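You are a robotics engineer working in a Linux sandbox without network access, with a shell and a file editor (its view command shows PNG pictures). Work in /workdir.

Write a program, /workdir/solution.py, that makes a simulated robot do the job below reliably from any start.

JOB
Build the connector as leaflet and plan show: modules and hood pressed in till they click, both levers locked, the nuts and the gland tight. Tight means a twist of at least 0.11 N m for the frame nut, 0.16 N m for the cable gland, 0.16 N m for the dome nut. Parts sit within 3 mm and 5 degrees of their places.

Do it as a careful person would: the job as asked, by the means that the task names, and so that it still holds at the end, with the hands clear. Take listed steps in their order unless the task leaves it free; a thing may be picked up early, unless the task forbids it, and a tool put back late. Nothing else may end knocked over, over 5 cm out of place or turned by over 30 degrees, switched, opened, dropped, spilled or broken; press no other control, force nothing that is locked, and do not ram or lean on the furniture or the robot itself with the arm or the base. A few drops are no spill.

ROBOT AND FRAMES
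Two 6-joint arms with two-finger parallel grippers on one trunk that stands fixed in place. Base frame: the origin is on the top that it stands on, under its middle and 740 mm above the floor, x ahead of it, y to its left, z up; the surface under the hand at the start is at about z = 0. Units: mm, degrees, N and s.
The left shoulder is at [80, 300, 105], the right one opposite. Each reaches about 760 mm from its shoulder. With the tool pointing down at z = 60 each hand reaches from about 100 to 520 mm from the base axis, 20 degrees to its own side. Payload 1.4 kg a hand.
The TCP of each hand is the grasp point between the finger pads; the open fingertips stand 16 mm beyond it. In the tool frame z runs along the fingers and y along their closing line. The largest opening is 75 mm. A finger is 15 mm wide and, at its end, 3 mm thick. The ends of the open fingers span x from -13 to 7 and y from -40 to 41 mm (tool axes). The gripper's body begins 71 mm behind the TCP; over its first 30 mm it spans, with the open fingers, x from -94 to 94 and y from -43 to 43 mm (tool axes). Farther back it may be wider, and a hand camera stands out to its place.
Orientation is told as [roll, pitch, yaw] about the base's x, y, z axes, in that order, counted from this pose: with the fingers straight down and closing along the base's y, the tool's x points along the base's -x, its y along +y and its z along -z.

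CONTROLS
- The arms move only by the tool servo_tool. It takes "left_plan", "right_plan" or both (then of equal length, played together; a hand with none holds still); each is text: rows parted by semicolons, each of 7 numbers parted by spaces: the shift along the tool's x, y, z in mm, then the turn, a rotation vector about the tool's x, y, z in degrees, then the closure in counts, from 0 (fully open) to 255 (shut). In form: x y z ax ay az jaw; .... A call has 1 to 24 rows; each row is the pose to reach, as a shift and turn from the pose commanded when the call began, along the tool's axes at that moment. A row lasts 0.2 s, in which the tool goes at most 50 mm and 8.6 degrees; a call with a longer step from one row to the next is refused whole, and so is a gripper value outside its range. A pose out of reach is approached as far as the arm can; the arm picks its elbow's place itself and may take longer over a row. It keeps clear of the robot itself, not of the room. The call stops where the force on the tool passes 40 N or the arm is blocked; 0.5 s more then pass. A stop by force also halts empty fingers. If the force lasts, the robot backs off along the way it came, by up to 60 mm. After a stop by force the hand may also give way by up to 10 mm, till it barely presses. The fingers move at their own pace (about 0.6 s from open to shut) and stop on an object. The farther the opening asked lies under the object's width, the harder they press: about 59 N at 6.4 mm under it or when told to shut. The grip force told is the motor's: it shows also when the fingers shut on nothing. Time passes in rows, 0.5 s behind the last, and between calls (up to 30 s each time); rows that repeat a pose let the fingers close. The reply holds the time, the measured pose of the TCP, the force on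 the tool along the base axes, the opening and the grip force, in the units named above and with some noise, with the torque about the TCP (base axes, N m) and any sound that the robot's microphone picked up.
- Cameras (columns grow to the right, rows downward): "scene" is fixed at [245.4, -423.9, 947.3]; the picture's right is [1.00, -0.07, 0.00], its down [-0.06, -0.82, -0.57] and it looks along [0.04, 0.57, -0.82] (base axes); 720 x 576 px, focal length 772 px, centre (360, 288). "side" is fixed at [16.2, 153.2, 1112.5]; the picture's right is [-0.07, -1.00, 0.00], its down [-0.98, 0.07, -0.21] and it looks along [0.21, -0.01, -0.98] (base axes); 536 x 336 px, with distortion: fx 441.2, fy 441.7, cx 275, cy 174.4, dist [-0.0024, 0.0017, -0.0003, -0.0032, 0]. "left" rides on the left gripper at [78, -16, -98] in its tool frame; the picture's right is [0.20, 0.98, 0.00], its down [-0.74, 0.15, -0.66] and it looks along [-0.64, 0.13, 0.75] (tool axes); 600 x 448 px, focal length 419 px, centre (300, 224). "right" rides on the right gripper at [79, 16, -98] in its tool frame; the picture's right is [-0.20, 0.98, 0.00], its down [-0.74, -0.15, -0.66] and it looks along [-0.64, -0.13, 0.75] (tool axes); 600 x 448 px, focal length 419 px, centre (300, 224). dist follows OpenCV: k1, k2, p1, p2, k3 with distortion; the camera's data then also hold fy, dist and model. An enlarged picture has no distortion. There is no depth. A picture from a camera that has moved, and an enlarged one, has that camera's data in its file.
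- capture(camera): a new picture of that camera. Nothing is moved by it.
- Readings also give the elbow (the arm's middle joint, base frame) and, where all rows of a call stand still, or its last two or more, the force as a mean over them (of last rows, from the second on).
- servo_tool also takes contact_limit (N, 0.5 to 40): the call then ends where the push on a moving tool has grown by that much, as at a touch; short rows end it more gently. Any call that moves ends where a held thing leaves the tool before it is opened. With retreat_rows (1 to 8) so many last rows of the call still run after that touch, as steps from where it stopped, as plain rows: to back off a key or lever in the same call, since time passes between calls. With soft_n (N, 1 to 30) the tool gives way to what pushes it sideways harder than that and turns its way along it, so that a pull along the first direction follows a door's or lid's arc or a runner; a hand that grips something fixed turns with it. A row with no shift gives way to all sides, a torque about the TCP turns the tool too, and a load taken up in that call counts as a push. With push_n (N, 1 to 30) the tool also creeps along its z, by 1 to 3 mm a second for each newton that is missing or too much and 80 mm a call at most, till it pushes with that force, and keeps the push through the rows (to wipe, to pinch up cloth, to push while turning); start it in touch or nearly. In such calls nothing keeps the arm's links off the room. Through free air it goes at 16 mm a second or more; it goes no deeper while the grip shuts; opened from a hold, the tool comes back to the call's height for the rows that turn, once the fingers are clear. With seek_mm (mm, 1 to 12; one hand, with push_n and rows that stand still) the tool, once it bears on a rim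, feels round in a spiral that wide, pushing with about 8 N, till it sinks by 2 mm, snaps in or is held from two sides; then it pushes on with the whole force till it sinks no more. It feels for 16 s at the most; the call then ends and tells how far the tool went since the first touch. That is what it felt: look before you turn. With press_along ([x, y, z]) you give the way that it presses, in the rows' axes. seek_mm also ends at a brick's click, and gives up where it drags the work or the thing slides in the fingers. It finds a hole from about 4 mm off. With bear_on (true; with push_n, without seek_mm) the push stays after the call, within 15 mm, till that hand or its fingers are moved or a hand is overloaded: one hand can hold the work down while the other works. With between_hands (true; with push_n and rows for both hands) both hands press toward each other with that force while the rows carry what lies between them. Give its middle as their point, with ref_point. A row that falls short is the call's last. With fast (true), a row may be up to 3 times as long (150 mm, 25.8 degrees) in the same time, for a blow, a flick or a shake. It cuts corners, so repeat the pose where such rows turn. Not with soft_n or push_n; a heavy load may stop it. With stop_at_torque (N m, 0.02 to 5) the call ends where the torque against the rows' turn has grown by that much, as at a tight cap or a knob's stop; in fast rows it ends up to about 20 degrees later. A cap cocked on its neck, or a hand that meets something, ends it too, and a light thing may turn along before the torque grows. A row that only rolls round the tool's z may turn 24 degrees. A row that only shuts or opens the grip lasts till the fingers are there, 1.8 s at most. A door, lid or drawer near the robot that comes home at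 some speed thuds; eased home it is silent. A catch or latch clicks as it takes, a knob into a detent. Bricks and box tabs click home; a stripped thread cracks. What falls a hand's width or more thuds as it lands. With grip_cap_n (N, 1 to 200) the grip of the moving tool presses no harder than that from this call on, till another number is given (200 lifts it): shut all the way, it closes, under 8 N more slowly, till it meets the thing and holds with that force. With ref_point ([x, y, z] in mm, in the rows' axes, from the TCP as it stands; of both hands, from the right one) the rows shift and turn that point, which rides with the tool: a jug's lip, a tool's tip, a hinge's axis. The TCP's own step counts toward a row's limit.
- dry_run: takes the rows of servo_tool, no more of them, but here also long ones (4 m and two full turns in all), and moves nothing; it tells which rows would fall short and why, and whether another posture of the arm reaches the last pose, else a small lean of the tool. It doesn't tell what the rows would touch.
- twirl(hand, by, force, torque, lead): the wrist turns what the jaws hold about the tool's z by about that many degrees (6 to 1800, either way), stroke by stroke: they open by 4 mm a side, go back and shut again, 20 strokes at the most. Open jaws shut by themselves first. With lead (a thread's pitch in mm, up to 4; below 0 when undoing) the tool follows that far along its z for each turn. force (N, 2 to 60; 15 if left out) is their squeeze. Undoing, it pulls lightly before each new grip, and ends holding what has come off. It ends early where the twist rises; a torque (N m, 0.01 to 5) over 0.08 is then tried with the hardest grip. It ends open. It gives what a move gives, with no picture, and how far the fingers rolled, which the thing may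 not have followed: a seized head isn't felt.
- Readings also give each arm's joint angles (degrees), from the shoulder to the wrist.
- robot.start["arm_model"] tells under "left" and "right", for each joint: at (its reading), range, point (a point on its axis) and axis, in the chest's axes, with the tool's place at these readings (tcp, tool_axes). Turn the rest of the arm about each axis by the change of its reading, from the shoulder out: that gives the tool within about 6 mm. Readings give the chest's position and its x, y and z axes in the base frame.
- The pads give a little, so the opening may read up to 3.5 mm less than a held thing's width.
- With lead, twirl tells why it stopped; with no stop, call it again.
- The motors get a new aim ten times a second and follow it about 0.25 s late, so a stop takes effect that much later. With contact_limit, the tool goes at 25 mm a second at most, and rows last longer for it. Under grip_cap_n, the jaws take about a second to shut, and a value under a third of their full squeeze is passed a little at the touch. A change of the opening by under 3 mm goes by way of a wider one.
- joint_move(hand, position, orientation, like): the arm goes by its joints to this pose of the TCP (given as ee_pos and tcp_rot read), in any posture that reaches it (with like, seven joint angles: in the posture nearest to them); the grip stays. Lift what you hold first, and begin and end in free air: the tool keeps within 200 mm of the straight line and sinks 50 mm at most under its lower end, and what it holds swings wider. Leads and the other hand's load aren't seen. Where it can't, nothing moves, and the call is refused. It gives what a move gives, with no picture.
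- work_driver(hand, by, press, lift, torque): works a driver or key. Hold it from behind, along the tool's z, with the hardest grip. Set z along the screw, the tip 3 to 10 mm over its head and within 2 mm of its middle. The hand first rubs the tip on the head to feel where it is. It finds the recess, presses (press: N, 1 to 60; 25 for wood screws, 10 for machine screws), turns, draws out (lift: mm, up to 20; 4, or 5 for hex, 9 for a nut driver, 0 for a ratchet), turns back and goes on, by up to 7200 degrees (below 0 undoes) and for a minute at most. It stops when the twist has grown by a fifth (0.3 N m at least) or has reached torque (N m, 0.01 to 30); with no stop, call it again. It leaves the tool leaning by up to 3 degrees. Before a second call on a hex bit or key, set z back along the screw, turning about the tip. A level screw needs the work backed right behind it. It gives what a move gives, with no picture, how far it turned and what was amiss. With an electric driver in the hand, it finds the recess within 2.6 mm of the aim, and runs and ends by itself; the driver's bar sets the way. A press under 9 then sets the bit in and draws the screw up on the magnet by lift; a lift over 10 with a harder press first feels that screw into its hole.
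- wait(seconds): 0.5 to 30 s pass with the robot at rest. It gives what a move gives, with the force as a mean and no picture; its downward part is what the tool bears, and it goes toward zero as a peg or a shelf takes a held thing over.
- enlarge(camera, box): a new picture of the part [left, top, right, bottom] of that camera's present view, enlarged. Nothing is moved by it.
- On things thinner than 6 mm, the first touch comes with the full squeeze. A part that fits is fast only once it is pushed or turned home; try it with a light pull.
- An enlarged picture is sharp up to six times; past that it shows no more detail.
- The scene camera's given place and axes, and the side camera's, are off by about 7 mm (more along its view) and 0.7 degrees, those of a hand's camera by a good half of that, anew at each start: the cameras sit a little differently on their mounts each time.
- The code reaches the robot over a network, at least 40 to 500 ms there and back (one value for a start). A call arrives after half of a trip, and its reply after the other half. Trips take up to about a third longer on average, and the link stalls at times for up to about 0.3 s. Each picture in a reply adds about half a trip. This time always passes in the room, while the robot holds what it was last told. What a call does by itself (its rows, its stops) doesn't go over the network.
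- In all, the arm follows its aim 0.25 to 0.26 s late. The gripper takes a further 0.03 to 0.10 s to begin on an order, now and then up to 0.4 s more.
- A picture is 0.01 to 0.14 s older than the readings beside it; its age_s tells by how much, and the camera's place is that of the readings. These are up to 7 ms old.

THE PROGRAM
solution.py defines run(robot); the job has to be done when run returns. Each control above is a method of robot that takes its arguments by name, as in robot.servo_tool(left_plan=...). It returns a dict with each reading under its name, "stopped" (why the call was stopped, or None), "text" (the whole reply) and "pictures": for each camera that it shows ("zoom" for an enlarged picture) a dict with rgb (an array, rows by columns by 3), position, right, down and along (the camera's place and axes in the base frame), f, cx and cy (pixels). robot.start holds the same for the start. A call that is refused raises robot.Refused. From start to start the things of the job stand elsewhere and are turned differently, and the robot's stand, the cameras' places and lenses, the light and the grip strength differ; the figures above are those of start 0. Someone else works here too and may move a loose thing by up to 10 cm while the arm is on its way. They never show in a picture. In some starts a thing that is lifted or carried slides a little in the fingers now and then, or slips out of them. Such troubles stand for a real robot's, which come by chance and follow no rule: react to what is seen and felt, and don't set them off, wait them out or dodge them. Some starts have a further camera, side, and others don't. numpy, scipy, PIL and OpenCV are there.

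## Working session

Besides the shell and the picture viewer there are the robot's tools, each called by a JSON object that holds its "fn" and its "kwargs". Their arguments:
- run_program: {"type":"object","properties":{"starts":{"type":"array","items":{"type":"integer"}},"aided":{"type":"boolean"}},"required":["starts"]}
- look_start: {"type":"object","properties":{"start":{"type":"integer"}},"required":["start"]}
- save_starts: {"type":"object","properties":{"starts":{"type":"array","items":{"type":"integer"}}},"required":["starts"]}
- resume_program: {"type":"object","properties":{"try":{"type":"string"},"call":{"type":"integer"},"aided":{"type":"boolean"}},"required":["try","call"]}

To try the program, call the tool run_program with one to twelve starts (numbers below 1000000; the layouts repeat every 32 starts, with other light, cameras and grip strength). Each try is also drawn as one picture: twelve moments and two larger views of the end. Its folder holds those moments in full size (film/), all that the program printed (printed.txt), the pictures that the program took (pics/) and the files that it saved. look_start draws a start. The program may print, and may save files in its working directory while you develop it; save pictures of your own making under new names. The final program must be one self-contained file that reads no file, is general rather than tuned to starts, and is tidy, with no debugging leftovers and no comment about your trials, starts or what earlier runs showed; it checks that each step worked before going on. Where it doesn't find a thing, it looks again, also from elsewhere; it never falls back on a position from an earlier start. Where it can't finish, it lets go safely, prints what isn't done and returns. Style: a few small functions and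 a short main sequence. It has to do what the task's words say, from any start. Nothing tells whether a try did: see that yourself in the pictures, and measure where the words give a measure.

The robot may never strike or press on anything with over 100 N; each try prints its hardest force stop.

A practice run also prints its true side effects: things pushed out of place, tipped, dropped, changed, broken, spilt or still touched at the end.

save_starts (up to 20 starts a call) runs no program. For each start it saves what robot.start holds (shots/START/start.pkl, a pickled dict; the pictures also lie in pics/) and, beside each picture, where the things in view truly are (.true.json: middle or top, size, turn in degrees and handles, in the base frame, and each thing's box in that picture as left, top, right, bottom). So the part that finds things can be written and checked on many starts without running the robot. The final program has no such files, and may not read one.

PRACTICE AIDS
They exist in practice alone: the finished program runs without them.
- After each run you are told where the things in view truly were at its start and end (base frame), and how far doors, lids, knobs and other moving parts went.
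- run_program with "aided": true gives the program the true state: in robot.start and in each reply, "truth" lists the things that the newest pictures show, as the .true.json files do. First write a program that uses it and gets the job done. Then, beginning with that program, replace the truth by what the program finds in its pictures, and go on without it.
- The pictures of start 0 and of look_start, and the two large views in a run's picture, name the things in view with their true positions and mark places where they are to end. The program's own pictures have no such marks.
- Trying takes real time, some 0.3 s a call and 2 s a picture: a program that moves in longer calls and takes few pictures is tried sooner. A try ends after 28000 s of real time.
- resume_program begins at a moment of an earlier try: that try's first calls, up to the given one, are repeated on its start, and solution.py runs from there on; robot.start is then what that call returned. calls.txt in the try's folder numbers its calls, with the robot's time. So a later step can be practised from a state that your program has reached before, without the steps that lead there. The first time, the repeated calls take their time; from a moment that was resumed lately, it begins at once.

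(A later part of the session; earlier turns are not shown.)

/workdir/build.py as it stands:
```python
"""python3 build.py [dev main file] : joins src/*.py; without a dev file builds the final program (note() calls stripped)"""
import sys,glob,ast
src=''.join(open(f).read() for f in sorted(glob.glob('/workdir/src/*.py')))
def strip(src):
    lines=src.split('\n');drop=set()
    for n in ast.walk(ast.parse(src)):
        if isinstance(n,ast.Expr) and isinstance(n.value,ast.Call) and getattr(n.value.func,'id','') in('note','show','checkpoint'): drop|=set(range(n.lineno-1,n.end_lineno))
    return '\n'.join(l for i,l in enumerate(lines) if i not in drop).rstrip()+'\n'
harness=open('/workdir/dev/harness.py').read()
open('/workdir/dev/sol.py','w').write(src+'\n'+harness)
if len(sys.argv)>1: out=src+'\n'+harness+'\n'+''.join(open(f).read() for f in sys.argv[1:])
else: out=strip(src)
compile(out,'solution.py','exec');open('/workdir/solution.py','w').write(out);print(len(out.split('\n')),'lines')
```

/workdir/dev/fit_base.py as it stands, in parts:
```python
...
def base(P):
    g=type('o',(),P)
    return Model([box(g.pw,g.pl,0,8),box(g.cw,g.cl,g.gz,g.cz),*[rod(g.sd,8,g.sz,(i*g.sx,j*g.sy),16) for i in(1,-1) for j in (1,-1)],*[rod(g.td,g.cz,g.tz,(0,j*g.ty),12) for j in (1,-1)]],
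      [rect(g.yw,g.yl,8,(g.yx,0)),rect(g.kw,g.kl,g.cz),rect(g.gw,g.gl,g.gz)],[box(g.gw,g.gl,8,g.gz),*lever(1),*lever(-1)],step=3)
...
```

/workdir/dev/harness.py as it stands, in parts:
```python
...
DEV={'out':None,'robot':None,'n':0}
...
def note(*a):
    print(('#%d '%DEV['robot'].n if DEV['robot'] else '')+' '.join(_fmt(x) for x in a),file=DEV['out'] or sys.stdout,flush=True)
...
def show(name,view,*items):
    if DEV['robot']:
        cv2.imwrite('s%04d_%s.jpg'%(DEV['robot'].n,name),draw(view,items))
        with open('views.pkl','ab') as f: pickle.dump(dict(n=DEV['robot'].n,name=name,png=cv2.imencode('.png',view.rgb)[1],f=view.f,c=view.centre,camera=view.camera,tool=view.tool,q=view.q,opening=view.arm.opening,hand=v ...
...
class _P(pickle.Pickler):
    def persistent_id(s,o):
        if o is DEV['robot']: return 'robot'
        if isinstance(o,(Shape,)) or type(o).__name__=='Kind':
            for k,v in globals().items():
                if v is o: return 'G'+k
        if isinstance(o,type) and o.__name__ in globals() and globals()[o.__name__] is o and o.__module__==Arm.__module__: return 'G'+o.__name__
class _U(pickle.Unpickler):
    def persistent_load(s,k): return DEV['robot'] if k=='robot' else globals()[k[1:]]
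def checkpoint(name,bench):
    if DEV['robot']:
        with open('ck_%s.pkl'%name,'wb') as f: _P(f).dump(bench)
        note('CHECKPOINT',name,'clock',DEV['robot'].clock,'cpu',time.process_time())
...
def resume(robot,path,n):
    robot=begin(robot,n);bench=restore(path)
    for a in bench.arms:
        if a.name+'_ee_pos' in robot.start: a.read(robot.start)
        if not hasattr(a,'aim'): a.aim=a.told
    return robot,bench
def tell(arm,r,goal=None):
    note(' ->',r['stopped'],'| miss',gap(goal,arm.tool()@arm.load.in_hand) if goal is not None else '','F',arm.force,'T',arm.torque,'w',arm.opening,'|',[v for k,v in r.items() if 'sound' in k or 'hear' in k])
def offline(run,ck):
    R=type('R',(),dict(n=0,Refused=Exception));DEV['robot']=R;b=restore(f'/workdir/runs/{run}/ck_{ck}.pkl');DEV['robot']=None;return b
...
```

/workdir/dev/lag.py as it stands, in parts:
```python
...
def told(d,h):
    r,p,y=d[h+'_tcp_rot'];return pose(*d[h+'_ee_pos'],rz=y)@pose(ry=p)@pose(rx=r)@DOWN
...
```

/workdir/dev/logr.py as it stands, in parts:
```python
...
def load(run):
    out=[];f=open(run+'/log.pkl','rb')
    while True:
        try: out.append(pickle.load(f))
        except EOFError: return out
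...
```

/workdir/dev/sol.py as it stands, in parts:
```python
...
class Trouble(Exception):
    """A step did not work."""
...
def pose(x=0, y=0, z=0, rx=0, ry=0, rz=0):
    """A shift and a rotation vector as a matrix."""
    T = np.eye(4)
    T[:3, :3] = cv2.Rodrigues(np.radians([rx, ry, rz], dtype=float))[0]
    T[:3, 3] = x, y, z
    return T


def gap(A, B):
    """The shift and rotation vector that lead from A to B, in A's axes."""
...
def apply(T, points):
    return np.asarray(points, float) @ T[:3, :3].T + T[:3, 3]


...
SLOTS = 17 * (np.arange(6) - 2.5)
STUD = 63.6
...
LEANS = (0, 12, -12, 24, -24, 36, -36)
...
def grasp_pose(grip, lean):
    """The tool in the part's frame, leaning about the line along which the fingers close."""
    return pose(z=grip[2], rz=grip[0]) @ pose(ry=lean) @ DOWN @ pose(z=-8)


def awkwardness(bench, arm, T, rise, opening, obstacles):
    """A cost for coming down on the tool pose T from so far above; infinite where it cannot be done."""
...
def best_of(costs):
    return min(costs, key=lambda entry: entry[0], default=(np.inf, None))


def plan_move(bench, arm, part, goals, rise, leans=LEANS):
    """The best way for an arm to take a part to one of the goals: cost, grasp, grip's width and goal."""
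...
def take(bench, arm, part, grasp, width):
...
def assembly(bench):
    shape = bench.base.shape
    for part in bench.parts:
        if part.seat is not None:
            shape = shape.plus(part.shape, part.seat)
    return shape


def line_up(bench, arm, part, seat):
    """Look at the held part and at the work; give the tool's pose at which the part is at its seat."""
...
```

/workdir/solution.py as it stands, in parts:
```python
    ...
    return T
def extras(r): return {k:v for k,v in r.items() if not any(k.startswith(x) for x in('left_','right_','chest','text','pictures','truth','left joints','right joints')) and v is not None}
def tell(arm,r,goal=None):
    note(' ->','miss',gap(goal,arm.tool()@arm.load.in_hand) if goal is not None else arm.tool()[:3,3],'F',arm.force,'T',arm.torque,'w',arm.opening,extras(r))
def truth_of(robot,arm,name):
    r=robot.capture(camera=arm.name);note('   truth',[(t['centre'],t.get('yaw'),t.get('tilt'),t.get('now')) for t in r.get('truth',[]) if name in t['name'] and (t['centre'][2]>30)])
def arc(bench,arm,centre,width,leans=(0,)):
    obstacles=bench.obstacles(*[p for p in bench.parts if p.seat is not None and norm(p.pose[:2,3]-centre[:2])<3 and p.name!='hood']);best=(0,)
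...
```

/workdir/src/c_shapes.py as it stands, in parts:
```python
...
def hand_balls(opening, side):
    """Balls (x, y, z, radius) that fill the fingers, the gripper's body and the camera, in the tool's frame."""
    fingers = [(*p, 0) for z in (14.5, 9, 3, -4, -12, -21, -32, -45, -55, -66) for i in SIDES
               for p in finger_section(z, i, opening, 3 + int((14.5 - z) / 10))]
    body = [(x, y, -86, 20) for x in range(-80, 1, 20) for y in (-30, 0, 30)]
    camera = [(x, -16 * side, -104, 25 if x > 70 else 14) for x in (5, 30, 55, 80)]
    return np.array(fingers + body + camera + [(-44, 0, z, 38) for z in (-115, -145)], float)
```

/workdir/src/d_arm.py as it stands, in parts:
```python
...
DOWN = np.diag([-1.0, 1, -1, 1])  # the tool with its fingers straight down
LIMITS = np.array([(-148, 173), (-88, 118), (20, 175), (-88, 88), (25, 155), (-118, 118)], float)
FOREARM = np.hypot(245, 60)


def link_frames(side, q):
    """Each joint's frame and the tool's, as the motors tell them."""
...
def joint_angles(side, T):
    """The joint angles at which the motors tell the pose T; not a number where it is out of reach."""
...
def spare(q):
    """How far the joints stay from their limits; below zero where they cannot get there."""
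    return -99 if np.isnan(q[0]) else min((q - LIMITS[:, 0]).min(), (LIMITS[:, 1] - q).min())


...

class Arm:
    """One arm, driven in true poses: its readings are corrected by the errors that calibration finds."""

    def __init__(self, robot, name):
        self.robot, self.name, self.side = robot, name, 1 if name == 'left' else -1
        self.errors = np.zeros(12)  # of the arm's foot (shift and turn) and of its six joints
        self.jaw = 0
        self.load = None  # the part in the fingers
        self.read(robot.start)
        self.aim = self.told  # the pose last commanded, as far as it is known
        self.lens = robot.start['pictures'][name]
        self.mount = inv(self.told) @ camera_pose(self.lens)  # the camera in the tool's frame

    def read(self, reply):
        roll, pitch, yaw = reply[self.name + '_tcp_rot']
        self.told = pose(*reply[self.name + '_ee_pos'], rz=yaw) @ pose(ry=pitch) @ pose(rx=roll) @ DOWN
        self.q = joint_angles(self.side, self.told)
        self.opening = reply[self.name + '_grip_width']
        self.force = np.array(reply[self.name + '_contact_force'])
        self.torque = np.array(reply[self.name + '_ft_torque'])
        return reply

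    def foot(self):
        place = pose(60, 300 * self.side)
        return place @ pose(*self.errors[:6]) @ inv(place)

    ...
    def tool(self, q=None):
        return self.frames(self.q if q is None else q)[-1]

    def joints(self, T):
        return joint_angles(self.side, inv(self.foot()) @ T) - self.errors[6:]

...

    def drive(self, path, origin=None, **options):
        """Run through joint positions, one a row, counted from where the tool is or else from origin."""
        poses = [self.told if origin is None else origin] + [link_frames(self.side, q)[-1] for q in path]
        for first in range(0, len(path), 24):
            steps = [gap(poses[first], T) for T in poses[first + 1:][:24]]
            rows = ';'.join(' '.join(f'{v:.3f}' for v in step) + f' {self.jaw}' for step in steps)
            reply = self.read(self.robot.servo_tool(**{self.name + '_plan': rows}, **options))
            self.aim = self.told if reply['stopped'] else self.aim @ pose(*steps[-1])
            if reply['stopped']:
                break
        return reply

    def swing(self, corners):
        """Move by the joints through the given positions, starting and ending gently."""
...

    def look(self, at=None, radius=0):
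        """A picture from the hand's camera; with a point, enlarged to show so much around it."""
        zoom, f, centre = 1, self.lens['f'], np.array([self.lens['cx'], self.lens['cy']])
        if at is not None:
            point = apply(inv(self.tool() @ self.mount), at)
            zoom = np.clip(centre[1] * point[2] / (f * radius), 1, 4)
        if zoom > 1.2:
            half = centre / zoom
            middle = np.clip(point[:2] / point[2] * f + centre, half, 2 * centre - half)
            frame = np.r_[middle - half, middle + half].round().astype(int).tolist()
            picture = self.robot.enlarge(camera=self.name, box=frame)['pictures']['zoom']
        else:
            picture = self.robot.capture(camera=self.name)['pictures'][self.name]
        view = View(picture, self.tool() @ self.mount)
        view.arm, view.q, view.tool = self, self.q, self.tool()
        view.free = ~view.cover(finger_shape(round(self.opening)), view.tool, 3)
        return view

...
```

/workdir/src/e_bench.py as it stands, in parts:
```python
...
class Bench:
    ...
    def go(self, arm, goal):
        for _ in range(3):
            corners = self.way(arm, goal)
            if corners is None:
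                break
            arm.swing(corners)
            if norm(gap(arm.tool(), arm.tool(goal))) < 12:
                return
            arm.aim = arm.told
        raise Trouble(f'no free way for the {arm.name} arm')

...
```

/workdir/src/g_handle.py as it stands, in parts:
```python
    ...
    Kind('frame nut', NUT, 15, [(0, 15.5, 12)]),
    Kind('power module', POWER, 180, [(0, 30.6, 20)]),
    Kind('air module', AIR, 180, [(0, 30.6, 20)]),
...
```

```bash
cd /workdir && python3 - <<'E'
import re
s=open('src/d_arm.py').read()
a=s.index("    def drive(self");b=s.index("    def look(self")
new='''    def anchor(self):
        """Command the pose that the tool is at, which ends any push."""
        self.aim, now = self.q, self.reading
        self.read(self.robot.joint_move(hand=self.name, position=now('ee_pos'), orientation=now('tcp_rot'),
                                        like=now('joint angles')))

    def drive(self, path, **options):
        """Command the joint positions, one a row; tell whether the last was reached without a stop."""
        self.sounds = ''
        for first in range(0, len(path), 24):
            origin, part = link_frames(self.side, self.aim)[-1], path[first:][:24]
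            steps = [gap(origin, link_frames(self.side, q)[-1]) for q in part]
            rows = ';'.join(' '.join(f'{v:.3f}' for v in step) + f' {self.jaw}' for step in steps)
            reply = self.read(self.robot.servo_tool(**{self.name + '_plan': rows}, **options))
            self.aim, self.sounds = part[-1], self.sounds + heard(reply)
            note('drive', len(part), options, self.told[:3, 3], self.force, self.opening, extras(reply))
            if reply['stopped'] or 'push_n' in options or 'soft_n' in options:
                self.anchor()
            if reply['stopped']:
                return False
        return True

    def follow(self, corners, speed=220, **options):
        """Move through the joint positions, starting and ending gently."""
        fine = np.vstack([np.linspace(a, b, 1 + 40 // len(corners) + 1) for a, b in zip([self.aim, *corners], corners)])
        poses = [link_frames(self.side, q)[-1] for q in fine]
        steps = [gap(a, b) for a, b in zip(poses, poses[1:])]
        rows = np.cumsum([0] + [max(norm(step[:3]) / speed * 5, norm(step[3:]) / 8, 1e-6) for step in steps])
        paces = np.ones(int(rows[-1]) + 1)
        if len(paces) > 3:
            paces = np.r_[0.3, 0.7, paces[2:], 0.7, 0.3]
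        done = np.cumsum(paces) / paces.sum() * rows[-1]
        return self.drive(np.array([np.interp(done, rows, joint) for joint in fine.T]).T, **options)

    def trace(self, poses, speed=100, **options):
        """Move the tool through the poses, making up for what it now lags behind its command."""
        path = np.array([self.joints(T) for T in poses])
        if min(map(spare, path)) < min(0, spare(self.q)) - 1:
            raise Trouble(f'the {self.name} arm cannot reach a pose')
        return self.follow(path + np.clip(self.aim - self.q, -SAG, SAG), speed, **options)

    def line(self, T, speed=100, **options):
        start = self.tool()
        step = gap(start, T)
        return self.trace([start @ pose(*step * k / 6) for k in range(1, 7)], speed, **options)

    def settle(self, T, within=0.5, tries=5):
        """Move to T and take up what the joints' friction leaves."""
        for _ in range(tries):
            miss = gap(self.tool(), T)
            if norm(miss[:3]) < within and norm(miss[3:]) < 2 * within:
                break
            self.line(T)

    def set_jaws(self, opening, **options):
        self.jaw = int(np.clip(round(255 * (1 - opening / 75)), 0, 255))
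        self.drive([self.aim], **options)

'''
s=s[:a]+new+s[b:]
s=s.replace("self.aim = self.told  # the pose last commanded, as far as it is known","self.aim = self.q  # the joint positions last commanded")
a=s.index("    def read(self");b=s.index("    def foot(self")
s=s[:a]+'''    def read(self, reply):
        self.reply = reply
        roll, pitch, yaw = self.reading('tcp_rot')
        self.told = pose(*self.reading('ee_pos'), rz=yaw) @ pose(ry=pitch) @ pose(rx=roll) @ DOWN
        self.q = joint_angles(self.side, self.told)
        self.opening, self.force = self.reading('grip_width'), np.array(self.reading('contact_force'))
        return reply

    def reading(self, name):
        return self.reply[f'{self.name}_{name}']

'''+s[b:]
s=s.replace("FOREARM = np.hypot(245, 60)\n","FOREARM = np.hypot(245, 60)\nSAG = np.array([0.8, 1.8, 1.8, 1.2, 1.2, 1.2])  # the most by which free joints lag behind their command\n")
s=s.replace("class Arm:","def heard(reply):\n    return ' '.join(str(value) for key, value in reply.items() if 'sound' in key)\n\n\nclass Arm:")
open('src/d_arm.py','w').write(s)
s=open('src/e_bench.py').read()
s=s.replace('''            arm.swing(corners)
            if norm(gap(arm.tool(), arm.tool(goal))) < 12:
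                return
            arm.aim = arm.told
''','''            if not arm.follow(corners):
                raise Trouble(f'the {arm.name} arm was stopped on its way')
            if norm(gap(arm.tool(), arm.tool(goal))) < 20:
                return
            arm.anchor()
''').replace("                arm.swing(corners)\n","                arm.follow(corners)\n")
open('src/e_bench.py','w').write(s)
s=open('dev/harness.py').read()
s=s.replace('''        if not hasattr(a,'aim'): a.aim=a.told
''','''        if a.name+'_ee_pos' in robot.start: a.anchor()
''')
s=s.replace("def tell(arm,r,goal=None):\n    note(' ->',r['stopped'],'| miss',gap(goal,arm.tool()@arm.load.in_hand) if goal is not None else '','F',arm.force,'T',arm.torque,'w',arm.opening,'|',[v for k,v in r.items() if 'sound' in k or 'hear' in k])\n",
'''def extras(r):
    d={k:(v[:110] if isinstance(v,str) else v) for k,v in r.items() if not any(k.startswith(x) for x in('left_','right_','chest','text','pictures','truth','left joints','right joints','stopped in','clock','arm_model')) and v is not None}
    w=DEV.get('watch')
    if w and 'truth' in r: d['T']=[(*map(int,t['centre']),*((t['now'],) if 'now' in t else (int(t['yaw']),t['tilt']))) for t in r['truth'] if any(n in t['name'] for n in w) and t['centre'][2]>30]
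    return d
''')
s=s.replace("        if isinstance(o,(Shape,))","        if isinstance(o,dict) and 'pictures' in o: return 'none'\n        if isinstance(o,(Shape,))").replace("return DEV['robot'] if k=='robot' else","return DEV['robot'] if k=='robot' else None if k=='none' else")
open('dev/harness.py','w').write(s)
E
cat > dev/x_lib.py <<'E'
def watch(*n): DEV['watch']=n
def fetch(bench,name,seat,rise,k=0,leans=LEANS):
    part=[p for p in bench.parts if p.name==name and p.seat is None][k]
    plans=[(*plan_move(bench,a,part,[bench.base.pose@seat],rise,leans),a) for a in bench.arms]
    note([p[0] for p in plans]);cost,grasp,width,goal,arm=best_of(plans);note(arm.name,arm.joints(goal@grasp))
    take(bench,arm,part,grasp,width)
    bench.go(arm,arm.joints(pose(z=rise)@goal@inv(part.in_hand)))
    return arm,part,inv(bench.base.pose)@goal,width
def leave(bench,arm,part,seat,width,rise=40):
    arm.set_jaws(width+8);arm.load=None;part.seat=seat;part.pose=bench.base.pose@seat;arm.line(pose(z=rise)@arm.tool())
    v=arm.look(part.pose[:3,3],70);show('left',v,(assembly(bench),bench.base.pose))
def lower(bench,arm,part,seat,h0):
    T=line_up(bench,arm,part,seat);arm.settle(pose(z=h0)@T,.7,3)
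    T=line_up(bench,arm,part,seat);arm.settle(pose(z=h0)@T,.5,4)
    return T
def arc(bench,arm,centre,width,leans=(0,),skip=()):
    obstacles=bench.obstacles(*skip);best=(0,)
    for lean in leans:
        G=grasp_pose((0,0,0),lean);ok=[awkwardness(bench,arm,pose(*centre,rz=a)@G,1,width+9,obstacles)<np.inf and arm.joints(pose(*centre,rz=a)@G)[5] for a in range(0,360,10)]
        for s in range(36):
            n=0
            while n<35 and ok[(s-n)%36] and (n==0 or abs(ok[(s-n)%36]-ok[(s-n+1)%36])<40): n+=1
            if min(n,16)-abs(lean)/12>best[0]: best=(min(n,16)-abs(lean)/12,lean,s*10,(min(n,16)-1)*10)
    note('arc',best);_,lean,a0,span=best
    return [pose(*centre,rz=a0-k)@grasp_pose((0,0,0),lean) for k in np.linspace(0,span,int(span/7.5)+1)]
def strokes(bench,arm,poses,width,count,torque,sink=1.5,stops=3):
    for k in range(count):
        arm.set_jaws(width+9)
        i=int(np.argmin([norm(gap(arm.tool(),T)) for T in poses]))
        arm.trace(poses[i::-1]);arm.settle(poses[0],.8,2)
        arm.set_jaws(0);note('grip',arm.opening,gap(arm.tool(),poses[0]))
        ok=arm.trace([pose(z=-sink*min(1,j/3))@T for j,T in enumerate(poses)][1:],stop_at_torque=torque)
        note('stroke',k,gap(poses[0],arm.tool())[5],ok);stops-=not ok
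        if not stops: return
E
cat > dev/m_x.py <<'E'
def run(robot):
    robot,bench=resume(robot,'/workdir/runs/017_start2/ck_nut.pkl',263)
    try:
        arm,part,seat,width=bench.tmp;arm.load=None;arm.jaw=170;watch('nut')
        part.seat=pose(0,STUD,70);part.pose=bench.base.pose@part.seat
        part=[p for p in bench.parts if p.name=='frame nut' and p.seat is None][0]
        c=apply(arm.tool(),(0,0,8));part.seat=pose(0,-STUD,70);part.pose=bench.base.pose@part.seat;note(c,part.pose[:3,3])
        arm.line(pose(z=30)@arm.tool())
        poses=arc(bench,arm,np.r_[c[:2],c[2]+4],15.5,skip=[part]);bench.go(arm,arm.joints(pose(z=30)@poses[0]));arm.settle(pose(z=20)@poses[0],1);arm.line(poses[0])
        strokes(bench,arm,poses,15.5,22,.2)
        leave(bench,arm,part,part.seat,15.5);checkpoint('nuts',bench);watch('power')
        arm,part,seat,width=fetch(bench,'power module',pose(0,SLOTS[0],66,rz=90),30,leans=(0,))
        T=lower(bench,arm,part,seat,17)
        bench.tmp=(arm,part,seat,width,T);checkpoint('mod',bench)
        arm.drive([arm.aim]*3,push_n=6,seek_mm=4)
    except Exception: traceback.print_exc(file=sys.stdout)
E
python3 build.py dev/x_lib.py dev/m_x.py
```

```text
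997 lines
```

{"fn": "resume_program", "kwargs": {"try": "022_start2", "call": 263, "aided": true}}

```text
start 2: the program ran to its end; ended at 783 s after 124 calls; force stops 0; side effects: conn frame is still touched; conn module is still touched; picture: runs/025_start2/film.png
truly, at the start (base frame, mm): module frame middle [154.0, 510.0, 11.0], turned -153.0 degrees; sealing bung middle [360.0, -59.0, 20.0], turned 168.0 degrees; frame nut middle [150.0, 201.0, 13.0], turned -148.0 degrees; frame nut middle [262.0, 372.0, 13.0], turned -77.0 degrees; power module middle [189.0, 132.0, 18.0], turned 57.0 degrees; air module middle [346.0, 340.0, 18.0], turned 125.0 degrees; signal module middle [466.0, -124.0, 18.0], turned -35.0 degrees; signal module middle [343.0, -200.0, 18.0], turned -15.0 degrees; air module middle [371.0, -112.0, 18.0], turned -104.0 degrees; power module middle [381.0, 228.0, 18.0], turned -90.0 degrees; connector hood middle [363.0, 460.0, 33.0], turned -97.0 degrees; cable gland middle [428.0, 298.0, 16.0], turned 140.0 degrees; dome nut middle [139.0, 35.0, 11.0], turned -68.0 degrees; left locking lever middle [283.0, 279.0, 41.0], turned to 35.0 degrees (shut 0.0, open 35.0); leaflet middle [582.0, 404.0, 133.0], turned -95.0 degrees; right locking lever middle [283.0, 101.0, 41.0], turned to 35.0 degrees (shut 0.0, open 35.0)
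truly, at the end (base frame, mm): module frame middle [283.0, 190.0, 67.0], turned 90.0 degrees; sealing bung middle [360.0, -59.0, 20.0], turned 168.0 degrees; frame nut middle [283.0, 254.0, 83.0], turned 116.0 degrees; frame nut middle [283.0, 126.0, 83.0], turned 141.0 degrees; power module middle [283.0, 148.0, 86.0], turned 90.0 degrees; air module middle [346.0, 340.0, 18.0], turned 125.0 degrees; signal module middle [466.0, -124.0, 18.0], turned -35.0 degrees; signal module middle [343.0, -200.0, 18.0], turned -15.0 degrees; air module middle [371.0, -112.0, 18.0], turned -104.0 degrees; power module middle [381.0, 228.0, 18.0], turned -90.0 degrees; connector hood middle [363.0, 460.0, 33.0], turned -97.0 degrees; cable gland middle [428.0, 298.0, 16.0], turned 140.0 degrees; dome nut middle [139.0, 35.0, 11.0], turned -68.0 degrees; right locking lever middle [283.0, 101.0, 41.0], turned to 35.0 degrees (shut 0.0, open 35.0); left locking lever middle [283.0, 279.0, 41.0], turned to 35.0 degrees (shut 0.0, open 35.0); module holder middle [263.0, -65.0, 9.0], turned -90.0 degrees
truly, parts that move: left locking lever turns from 0 (shut) to 35 (open) degrees: 35 at the start, 35 to 35 on the way, 35 at the end; right locking lever turns from 0 (shut) to 35 (open) degrees: 35 at the start, 35 to 35 on the way, 35 at the end
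```

```bash
cd /workdir && cut -c1-220 runs/025_start2/dbg.txt | head -24; grep -E "grip|stroke" runs/025_start2/dbg.txt | cut -c1-100| tail -30;  cut -c1-250 runs/025_start2/dbg.txt | tail -22
```

```text
#265 [284.9 132.1 83.4] [284.1 131.0 70.0]
#266 drive 2 {} [283.3 121.5 120.0] [-1.20 2.10 -3.20] 24.40 {'T': [(283, 254, 83, 106, 0), (283, 126, 88, 165, 0)]}
#266 arc (16.0, 0, 0, 150)
#267 drive 15 {} [282.5 123.6 127.1] [-3.80 2.90 -1.70] 24.40 {'T': [(283, 254, 83, 106, 0), (283, 126, 88, 165, 0)]}
#268 drive 1 {} [283.7 123.5 114.3] [3.10 -1.10 1.70] 24.40 {'T': [(283, 254, 83, 106, 0), (283, 126, 88, 165, 0)]}
#269 drive 1 {} [282.3 123.7 113.1] [-3.10 2.00 -1.90] 24.40 {'T': [(283, 254, 83, 106, 0), (283, 126, 88, 165, 0)]}
#270 drive 1 {} [283.1 123.9 114.1] [-0.30 -0.80 -0.20] 24.40 {'T': [(283, 254, 83, 106, 0), (283, 126, 88, 165, 0)]}
#271 drive 1 {} [284.0 123.6 116.3] [0.50 -1.20 -0.10] 24.40 {'T': [(283, 254, 83, 106, 0), (283, 126, 88, 165, 0)]}
#272 drive 1 {} [282.0 123.8 116.5] [-1.80 0.80 -0.30] 24.40 {'T': [(283, 254, 83, 106, 0), (283, 126, 88, 165, 0)]}
#273 drive 2 {} [284.0 123.1 96.8] [1.80 0.00 1.90] 24.40 {'T': [(283, 254, 83, 106, 0), (283, 126, 88, 165, 0)]}
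#274 drive 1 {} [283.9 123.0 96.9] [-0.10 0.30 1.60] 24.40 {'T': [(283, 254, 83, 106, 0), (283, 126, 88, 165, 0)]}
#275 drive 1 {} [283.0 123.5 94.8] [4.00 -3.10 1.30] 24.40 {'T': [(283, 254, 83, 106, 0), (283, 126, 88, 165, 0)]}
#276 drive 1 {} [282.3 124.2 94.8] [0.90 -0.80 0.60] 14.40 {'T': [(283, 254, 83, 106, 0), (283, 126, 88, 165, 0)]}
#276 grip 14.40 [-0.81 -0.70 -0.42 0.10 -0.02 -0.12]
#277 drive 21 {'stop_at_torque': 0.2} [284.2 120.5 96.2] [2.10 -1.10 3.20] 14.40 {'T': [(283, 254, 83, 107, 0), (283, 126, 87, 18, 0)]}
#277 stroke 0 148.94 True
#278 drive 1 {} [285.5 116.7 96.2] [-0.40 0.60 0.50] 24.50 {'T': [(283, 254, 83, 106, 0), (283, 126, 87, 20, 0)]}
#279 drive 21 {} [280.3 125.5 94.8] [4.20 -2.80 1.00] 24.50 {'T': [(283, 254, 83, 106, 0), (283, 126, 87, 32, 0)]}
#280 drive 1 {} [281.0 125.6 94.5] [-1.00 0.30 -0.80] 24.50 {'T': [(283, 254, 83, 106, 0), (283, 126, 87, 32, 0)]}
#281 drive 1 {} [283.8 124.2 95.0] [-0.80 -0.40 -0.80] 24.50 {'T': [(283, 254, 83, 106, 0), (283, 126, 87, 32, 0)]}
#282 drive 1 {} [283.9 124.4 95.0] [-0.60 -0.40 -0.30] 14.90 {'T': [(283, 254, 83, 106, 0), (283, 126, 87, 32, 0)]}
#282 grip 14.90 [0.79 -0.94 -0.25 0.10 0.28 0.17]
#283 drive 21 {'stop_at_torque': 0.2} [283.2 120.2 96.5] [-1.70 1.00 0.50] 14.90 {'T': [(283, 254, 83, 106, 0), (283, 126, 87, -117, 0)]}
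#283 stroke 1 149.42 True
#283 stroke 1 149.42 True
#288 grip 14.60 [-0.70 -0.50 0.48 0.10 -0.02 -0.02]
#289 stroke 2 149.43 True
#294 grip 14.50 [-0.62 -1.40 -0.12 0.20 -0.02 0.18]
#295 stroke 3 149.63 True
#298 grip 14.90 [-1.02 -0.89 -0.32 0.50 -0.21 -0.42]
#300 stroke 4 122.81 False
#304 grip 14.70 [-0.41 -0.72 0.25 0.10 0.28 0.07]
#305 stroke 5 149.24 True
#310 grip 14.70 [-0.00 -0.62 0.07 0.10 0.08 0.08]
#311 stroke 6 149.44 True
#316 grip 14.50 [0.19 -0.92 0.28 0.20 -0.02 0.18]
#317 stroke 7 149.44 True
#321 grip 14.90 [-0.79 -0.69 -0.20 0.21 -0.32 0.28]
#323 stroke 8 122.43 False
#328 grip 15.00 [-0.31 -0.71 0.18 0.20 -0.12 -0.12]
#329 stroke 9 149.73 True
#332 grip 14.80 [-0.22 -0.72 -0.22 0.19 -0.12 -0.62]
#333 stroke 10 148.33 True
#338 grip 14.60 [1.60 -0.67 0.44 0.20 0.28 0.08]
#339 stroke 11 148.93 True
#344 grip 14.50 [-2.51 -1.23 1.01 0.12 -0.62 0.29]
#345 stroke 12 149.34 True
#348 grip 14.60 [-0.43 -0.81 -0.52 0.29 -0.12 -0.72]
#349 stroke 13 149.24 True
#354 grip 14.60 [0.30 -0.73 -0.03 0.20 0.08 0.18]
#355 stroke 14 149.44 True
#358 grip 14.60 [-0.72 -0.98 -0.88 0.20 -0.62 -0.61]
#360 stroke 15 54.71 False
#374 gripped 30.10 30.60 [-0.14 0.36 -0.69 -0.10 0.17 -0.03] [-0.90 0.70 -0.10]
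#370 drive 1 {} [188.3 125.6 29.2] [-0.50 -0.50 1.70] 41.80 {'T': []}
#371 drive 1 {} [188.4 124.8 28.8] [-1.00 1.00 -0.60] 41.80 {'T': []}
#372 drive 1 {} [188.0 125.6 29.0] [-0.10 -0.20 0.00] 41.80 {'T': []}
#373 drive 1 {} [187.5 125.1 28.8] [-0.60 -1.00 -0.20] 41.80 {'T': []}
#373 grasp miss [0.17 0.28 -0.48 -0.31 0.27 -0.23] [-0.60 -1.00 -0.20]
#374 drive 1 {} [187.6 125.4 28.6] [-0.90 0.70 -0.10] 30.10 {'T': []}
#374 gripped 30.10 30.60 [-0.14 0.36 -0.69 -0.10 0.17 -0.03] [-0.90 0.70 -0.10]
#375 drive 3 {} [186.9 126.9 72.2] [-0.30 0.50 -4.00] 30.10 {'T': [(187, 134, 62, 57, 0)]}
#376 drive 10 {} [283.0 142.4 125.9] [-0.10 0.00 0.00] 30.10 {'T': [(281, 146, 117, 89, 0)]}
#377 load power module 0.60 [0.14 0.13 0.75 0.11 0.56 0.02] 30.10
#377 work 0.71 [2.37 -0.40 0.93 -0.20 0.30 0.43] part is at [-2.32 0.14 31.5 0.16 0.64 -0.50]
#378 drive 1 {} [282.4 144.7 110.7] [0.70 -1.40 0.90] 30.10 {'T': [(280, 149, 101, 90, 1)]}
#379 drive 1 {} [283.0 144.1 109.9] [-1.40 1.90 -1.40] 30.10 {'T': [(281, 148, 101, 90, 1)]}
#380 drive 1 {} [283.1 144.4 110.3] [-0.80 -0.10 -1.30] 30.10 {'T': [(282, 149, 101, 90, 1)]}
#381 load power module 0.63 [0.02 0.21 0.17 0.13 0.18 0.04] 30.10
#381 work 0.75 [2.36 -0.83 1.08 0.51 0.10 0.23] part is at [0.43 0.90 15.9 -0.55 -0.00 0.52]
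#382 drive 1 {} [284.7 143.5 112.1] [-3.80 2.80 -1.70] 30.10 {'T': [(283, 147, 103, 90, 0)]}
#383 drive 1 {} [284.5 143.5 111.7] [0.90 -1.10 0.30] 30.10 {'T': [(283, 148, 102, 90, 1)]}
#384 drive 1 {} [284.4 143.4 111.8] [2.60 -1.90 0.60] 30.10 {'T': [(283, 148, 102, 90, 1)]}
#385 drive 1 {} [284.4 144.7 110.3] [-0.60 -1.20 -2.10] 30.10 {'T': [(282, 149, 101, 90, 1)]}
#385 CHECKPOINT mod clock 763.10 cpu 9.88
#386 drive 3 {'push_n': 6, 'seek_mm': 4} [284.1 142.4 95.0] [2.60 -4.10 9.50] 30.10 {'the left tool went since the first touch': [-0.3, -0.3, 0.3], 'T': [(283, 148, 86, 90, 2)]}
```

```bash
cd /workdir && python3 - <<'E'
import sys;sys.path.insert(0,'dev')
import logr
last=None
for n,name,kw,d,t in logr.load('runs/025_start2'):
    x=[t['yaw'] for t in d.get('truth',[]) if t['name']=='frame nut' and t['centre'][1]>240]
    y=[(t['yaw'],t['centre'][2]) for t in d.get('truth',[]) if t['name']=='frame nut' and t['centre'][1]<140]
    if x!=last or 354<n<363: print(n,name,x,y,d.get('clock'),d.get('left_ee_pos'),d.get('left_ft_torque'))
    last=x
E
```

```text
0 start [106.0] [(165.0, 88.0)] 504.9 [283.5, 121.1, 92.4] [0.02, 0.02, 0.0]
277 servo_tool [107.0] [(18.0, 87.0)] 527.3 [284.2, 120.5, 96.2] [0.02, 0.28, 0.13]
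278 servo_tool [106.0] [(20.0, 87.0)] 528.3 [285.5, 116.7, 96.2] [-0.15, -0.02, 0.04]
291 servo_tool [107.0] [(106.0, 87.0)] 561.1 [283.1, 121.5, 94.0] [0.01, -0.03, -0.04]
299 servo_tool [108.0] [(-165.0, 86.0)] 582.0 [284.4, 122.0, 96.2] [-0.16, 0.14, 0.0]
307 servo_tool [109.0] [(44.0, 86.0)] 601.4 [282.0, 124.3, 94.9] [-0.01, -0.01, -0.08]
319 servo_tool [111.0] [(116.0, 85.0)] 629.7 [281.2, 123.7, 95.1] [0.0, 0.03, -0.02]
322 servo_tool [112.0] [(-7.0, 85.0)] 637.9 [284.2, 122.1, 95.9] [0.08, 0.17, 0.06]
331 servo_tool [113.0] [(-157.0, 85.0)] 658.1 [283.4, 123.1, 94.9] [0.05, 0.03, -0.01]
333 servo_tool [114.0] [(55.0, 84.0)] 664.9 [284.0, 121.1, 96.4] [-0.35, -0.05, 0.17]
341 servo_tool [115.0] [(-76.0, 84.0)] 684.6 [285.0, 121.1, 92.6] [0.05, -0.02, -0.04]
347 servo_tool [116.0] [(135.0, 84.0)] 701.1 [282.6, 123.0, 94.8] [0.0, 0.03, -0.03]
355 servo_tool [116.0] [(-165.0, 83.0)] 723.0 [283.7, 120.4, 96.5] [-0.2, -0.03, 0.08]
356 servo_tool [116.0] [(-165.0, 83.0)] 724.3 [284.3, 118.8, 96.5] [-0.01, 0.05, 0.02]
357 servo_tool [116.0] [(-164.0, 83.0)] 729.2 [282.7, 123.1, 94.8] [0.01, 0.02, -0.03]
358 servo_tool [116.0] [(-164.0, 83.0)] 730.2 [282.4, 124.5, 94.3] [0.01, 0.02, -0.01]
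359 servo_tool [116.0] [(141.0, 83.0)] 734.1 [283.0, 124.1, 95.0] [-0.09, 0.08, -0.07]
360 joint_move [116.0] [(141.0, 83.0)] 734.9 [283.1, 124.1, 95.0] [-0.03, 0.09, 0.01]
361 servo_tool [116.0] [(141.0, 83.0)] 735.9 [283.2, 124.2, 95.0] [-0.01, -0.01, 0.0]
362 servo_tool [116.0] [(141.0, 83.0)] 737.2 [283.0, 124.2, 133.2] [-0.06, 0.0, -0.01]
```

```bash
cd /workdir && sed -i 's/for z in (14.5, 9, 3, -4, -12, -21, -32, -45, -55, -66)/for z in (16, 10, 3, -4, -12, -21, -32, -45, -55, -66)/; s/3 + int((14.5 - z) \/ 10))/3 + int((16 - z) \/ 10))/' src/c_shapes.py && cat > dev/m_x.py <<'E'
def run(robot):
    robot,bench=resume(robot,'/workdir/runs/025_start2/ck_mod.pkl',386)
    try:
        arm,part,seat,width,T=bench.tmp;watch('power')
        arm.set_jaws(38);arm.line(pose(z=15)@arm.tool());arm.set_jaws(0);T=arm.tool()
        for k in range(1,14):
            arm.follow([arm.joints(pose(z=-2.5*k)@T)])
            if arm.force[2]>30: break
        arm.anchor();arm.line(pose(z=5)@arm.tool());arm.anchor();arm.set_jaws(38)
    except Exception: traceback.print_exc(file=sys.stdout)
E
python3 build.py dev/x_lib.py dev/m_x.py
```

```text
991 lines
```

{"fn": "resume_program", "kwargs": {"try": "025_start2", "call": 386, "aided": true}}

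```text
start 2: the program ran to its end; ended at 798 s after 22 calls; force stops 0; side effects: none; picture: runs/026_start2/film.png
truly, at the start (base frame, mm): module frame middle [154.0, 510.0, 11.0], turned -153.0 degrees; sealing bung middle [360.0, -59.0, 20.0], turned 168.0 degrees; frame nut middle [150.0, 201.0, 13.0], turned -148.0 degrees; frame nut middle [262.0, 372.0, 13.0], turned -77.0 degrees; power module middle [189.0, 132.0, 18.0], turned 57.0 degrees; air module middle [346.0, 340.0, 18.0], turned 125.0 degrees; signal module middle [466.0, -124.0, 18.0], turned -35.0 degrees; signal module middle [343.0, -200.0, 18.0], turned -15.0 degrees; air module middle [371.0, -112.0, 18.0], turned -104.0 degrees; power module middle [381.0, 228.0, 18.0], turned -90.0 degrees; connector hood middle [363.0, 460.0, 33.0], turned -97.0 degrees; cable gland middle [428.0, 298.0, 16.0], turned 140.0 degrees; dome nut middle [139.0, 35.0, 11.0], turned -68.0 degrees; left locking lever middle [283.0, 279.0, 41.0], turned to 35.0 degrees (shut 0.0, open 35.0); leaflet middle [582.0, 404.0, 133.0], turned -95.0 degrees; right locking lever middle [283.0, 101.0, 41.0], turned to 35.0 degrees (shut 0.0, open 35.0)
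truly, at the end (base frame, mm): module frame middle [283.0, 190.0, 67.0], turned 90.0 degrees; sealing bung middle [360.0, -59.0, 20.0], turned 168.0 degrees; frame nut middle [283.0, 254.0, 83.0], turned 117.0 degrees; frame nut middle [283.0, 127.0, 83.0], turned 141.0 degrees; power module middle [283.0, 148.0, 78.0], turned 90.0 degrees; air module middle [346.0, 340.0, 18.0], turned 125.0 degrees; signal module middle [466.0, -124.0, 18.0], turned -35.0 degrees; signal module middle [343.0, -200.0, 18.0], turned -15.0 degrees; air module middle [371.0, -112.0, 18.0], turned -104.0 degrees; power module middle [381.0, 228.0, 18.0], turned -90.0 degrees; connector hood middle [363.0, 460.0, 33.0], turned -97.0 degrees; cable gland middle [428.0, 298.0, 16.0], turned 140.0 degrees; dome nut middle [139.0, 35.0, 11.0], turned -68.0 degrees; right locking lever middle [283.0, 101.0, 41.0], turned to 35.0 degrees (shut 0.0, open 35.0); left locking lever middle [283.0, 279.0, 41.0], turned to 35.0 degrees (shut 0.0, open 35.0); module holder middle [263.0, -65.0, 9.0], turned -90.0 degrees
truly, parts that move: left locking lever turns from 0 (shut) to 35 (open) degrees: 35 at the start, 35 to 35 on the way, 35 at the end; right locking lever turns from 0 (shut) to 35 (open) degrees: 35 at the start, 35 to 35 on the way, 35 at the end
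```

```bash
cd /workdir && cut -c1-250 runs/026_start2/dbg.txt
```

```text
#389 drive 1 {} [287.2 142.0 96.1] [-0.50 -0.40 0.60] 38.00 {'T': [(283, 148, 86, 90, 1)]}
#390 drive 1 {} [285.0 143.9 108.4] [-1.50 0.00 -2.30] 38.00 {'T': [(283, 148, 86, 90, 1)]}
#391 drive 1 {} [284.8 143.5 108.4] [0.30 0.50 -0.20] 29.90 {'T': [(284, 148, 86, 90, 1)]}
#392 drive 1 {} [285.0 143.6 108.2] [0.90 -0.70 1.70] 29.90 {'T': [(284, 148, 86, 90, 1)]}
#393 drive 1 {} [285.2 143.8 106.8] [1.80 -1.20 4.00] 29.90 {'T': [(284, 148, 84, 90, 1)]}
#394 drive 1 {} [284.7 143.6 106.1] [2.60 -1.20 4.80] 29.90 {'T': [(284, 148, 84, 90, 1)]}
#395 drive 1 {} [284.8 143.7 105.1] [3.20 -3.40 7.60] 29.90 {'T': [(283, 148, 83, 90, 1)]}
#396 drive 1 {} [284.9 143.9 104.6] [2.50 -3.50 8.10] 29.90 {'T': [(283, 148, 83, 90, 1)]}
#397 drive 1 {} [284.9 143.8 104.2] [2.10 -2.50 9.00] 29.90 {'T': [(283, 148, 82, 90, 1)]}
#398 drive 1 {} [285.0 144.1 102.2] [2.20 -1.90 8.60] 29.90 {'T': [(283, 148, 80, 90, 1)]}
#399 drive 1 {} [284.5 143.9 100.0] [1.70 -2.20 9.50] 29.90 {'heard': 'snap', 'T': [(283, 148, 78, 90, 1)]}
#400 drive 1 {} [284.5 143.9 99.9] [1.60 -2.70 11.2] 29.90 {'T': [(283, 148, 78, 90, 1)]}
#401 drive 1 {} [284.4 144.0 99.7] [1.40 -2.50 12.4] 29.90 {'T': [(283, 148, 78, 90, 1)]}
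#402 drive 1 {} [284.3 144.0 99.6] [0.80 -2.40 14.0] 29.90 {'T': [(283, 148, 78, 90, 1)]}
#403 drive 1 {} [284.5 144.0 99.5] [1.40 -2.90 15.7] 29.90 {'T': [(283, 148, 78, 90, 1)]}
#404 drive 1 {} [284.4 144.0 99.4] [1.40 -2.30 16.2] 29.90 {'T': [(283, 148, 78, 90, 1)]}
#406 drive 1 {} [284.4 145.1 100.8] [-2.90 3.10 -0.20] 29.90 {'T': [(283, 148, 78, 90, 1)]}
#408 drive 1 {} [284.5 144.6 100.6] [0.20 -0.90 0.80] 38.10 {'T': [(283, 148, 78, 90, 1)]}
```

```bash
cd /workdir && python3 - <<'E'
s=open('src/d_arm.py').read()
s=s.replace("def heard(reply):\n    return ' '.join(str(value) for key, value in reply.items() if 'sound' in key)\n\n\n","").replace("self.sounds + heard(reply)","self.sounds + reply.get('heard', '')")
open('src/d_arm.py','w').write(s)
s=open('src/g_handle.py').read()
s=s.replace("[(0, 30.6, 20)]","[(0, 30.6, 26)]")
open('src/g_handle.py','w').write(s)
E
cat > dev/m_x.py <<'E'
def run(robot):
    robot,bench=resume(robot,'/workdir/runs/025_start2/ck_mod.pkl',408)
    try:
        arm,part,seat,width,T=bench.tmp;watch('air');arm.jaw=126
        leave(bench,arm,part,pose(z=-6)@seat,width)
        arm,part,seat,width=fetch(bench,'air module',pose(0,SLOTS[1],70,rz=90),35,leans=(0,))
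        T=lower(bench,arm,part,seat,13);arm.anchor()
        arm.drive([arm.aim]*3,push_n=6,seek_mm=4)
        arm.set_jaws(38);arm.load=None;arm.line(pose(z=24)@T);arm.set_jaws(0);arm.anchor()
        arm.drive([arm.aim]*3,push_n=18)
        arm.drive([arm.aim]*8,push_n=18)
        leave(bench,arm,part,pose(z=-10)@seat,0);checkpoint('mod2',bench);watch('hood')
        arm,part,seat,width=fetch(bench,'hood',pose(0,0,66),45)
        T=lower(bench,arm,part,seat,38)
        bench.tmp=(arm,part,seat,width,T);checkpoint('hood',bench)
        for h in (30,22,14,8,4,0,-4,-8,-12,-16,-22,-28,-34,-40): 
            arm.follow([arm.joints(pose(z=h)@T)])
            if arm.force[2]>30: break
    except Exception: traceback.print_exc(file=sys.stdout)
E
python3 build.py dev/x_lib.py dev/m_x.py
```

```text
996 lines
```

{"fn": "resume_program", "kwargs": {"try": "026_start2", "call": 408, "aided": true}}

```text
start 2: the program ran to its end; ended at 902 s after 74 calls; force stops 0; side effects: conn hood is still touched; picture: runs/027_start2/film.png
truly, at the start (base frame, mm): module frame middle [154.0, 510.0, 11.0], turned -153.0 degrees; sealing bung middle [360.0, -59.0, 20.0], turned 168.0 degrees; frame nut middle [150.0, 201.0, 13.0], turned -148.0 degrees; frame nut middle [262.0, 372.0, 13.0], turned -77.0 degrees; power module middle [189.0, 132.0, 18.0], turned 57.0 degrees; air module middle [346.0, 340.0, 18.0], turned 125.0 degrees; signal module middle [466.0, -124.0, 18.0], turned -35.0 degrees; signal module middle [343.0, -200.0, 18.0], turned -15.0 degrees; air module middle [371.0, -112.0, 18.0], turned -104.0 degrees; power module middle [381.0, 228.0, 18.0], turned -90.0 degrees; connector hood middle [363.0, 460.0, 33.0], turned -97.0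 degrees; cable gland middle [428.0, 298.0, 16.0], turned 140.0 degrees; dome nut middle [139.0, 35.0, 11.0], turned -68.0 degrees; left locking lever middle [283.0, 279.0, 41.0], turned to 35.0 degrees (shut 0.0, open 35.0); leaflet middle [582.0, 404.0, 133.0], turned -95.0 degrees; right locking lever middle [283.0, 101.0, 41.0], turned to 35.0 degrees (shut 0.0, open 35.0)
truly, at the end (base frame, mm): module frame middle [283.0, 190.0, 67.0], turned 90.0 degrees; sealing bung middle [360.0, -59.0, 20.0], turned 168.0 degrees; frame nut middle [283.0, 127.0, 83.0], turned 141.0 degrees; power module middle [283.0, 148.0, 78.0], turned 89.0 degrees; air module middle [282.0, 165.0, 91.0], turned 90.0 degrees; signal module middle [466.0, -124.0, 18.0], turned -35.0 degrees; signal module middle [343.0, -200.0, 18.0], turned -15.0 degrees; air module middle [371.0, -112.0, 18.0], turned -104.0 degrees; power module middle [381.0, 228.0, 18.0], turned -90.0 degrees; connector hood middle [279.0, 188.0, 111.0], turned 90.0 degrees; cable gland middle [428.0, 298.0, 16.0], turned 140.0 degrees; dome nut middle [139.0, 35.0, 11.0], turned -68.0 degrees; right locking lever middle [283.0, 101.0, 41.0], turned to 35.0 degrees (shut 0.0, open 35.0); left locking lever middle [283.0, 279.0, 41.0], turned to 35.0 degrees (shut 0.0, open 35.0); module holder middle [263.0, -65.0, 9.0], turned -90.0 degrees; leaflet middle [582.0, 404.0, 133.0], turned -95.0 degrees
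truly, parts that move: left locking lever turns from 0 (shut) to 35 (open) degrees: 35 at the start, 35 to 35 on the way, 35 at the end; right locking lever turns from 0 (shut) to 35 (open) degrees: 35 at the start, 35 to 35 on the way, 35 at the end
```

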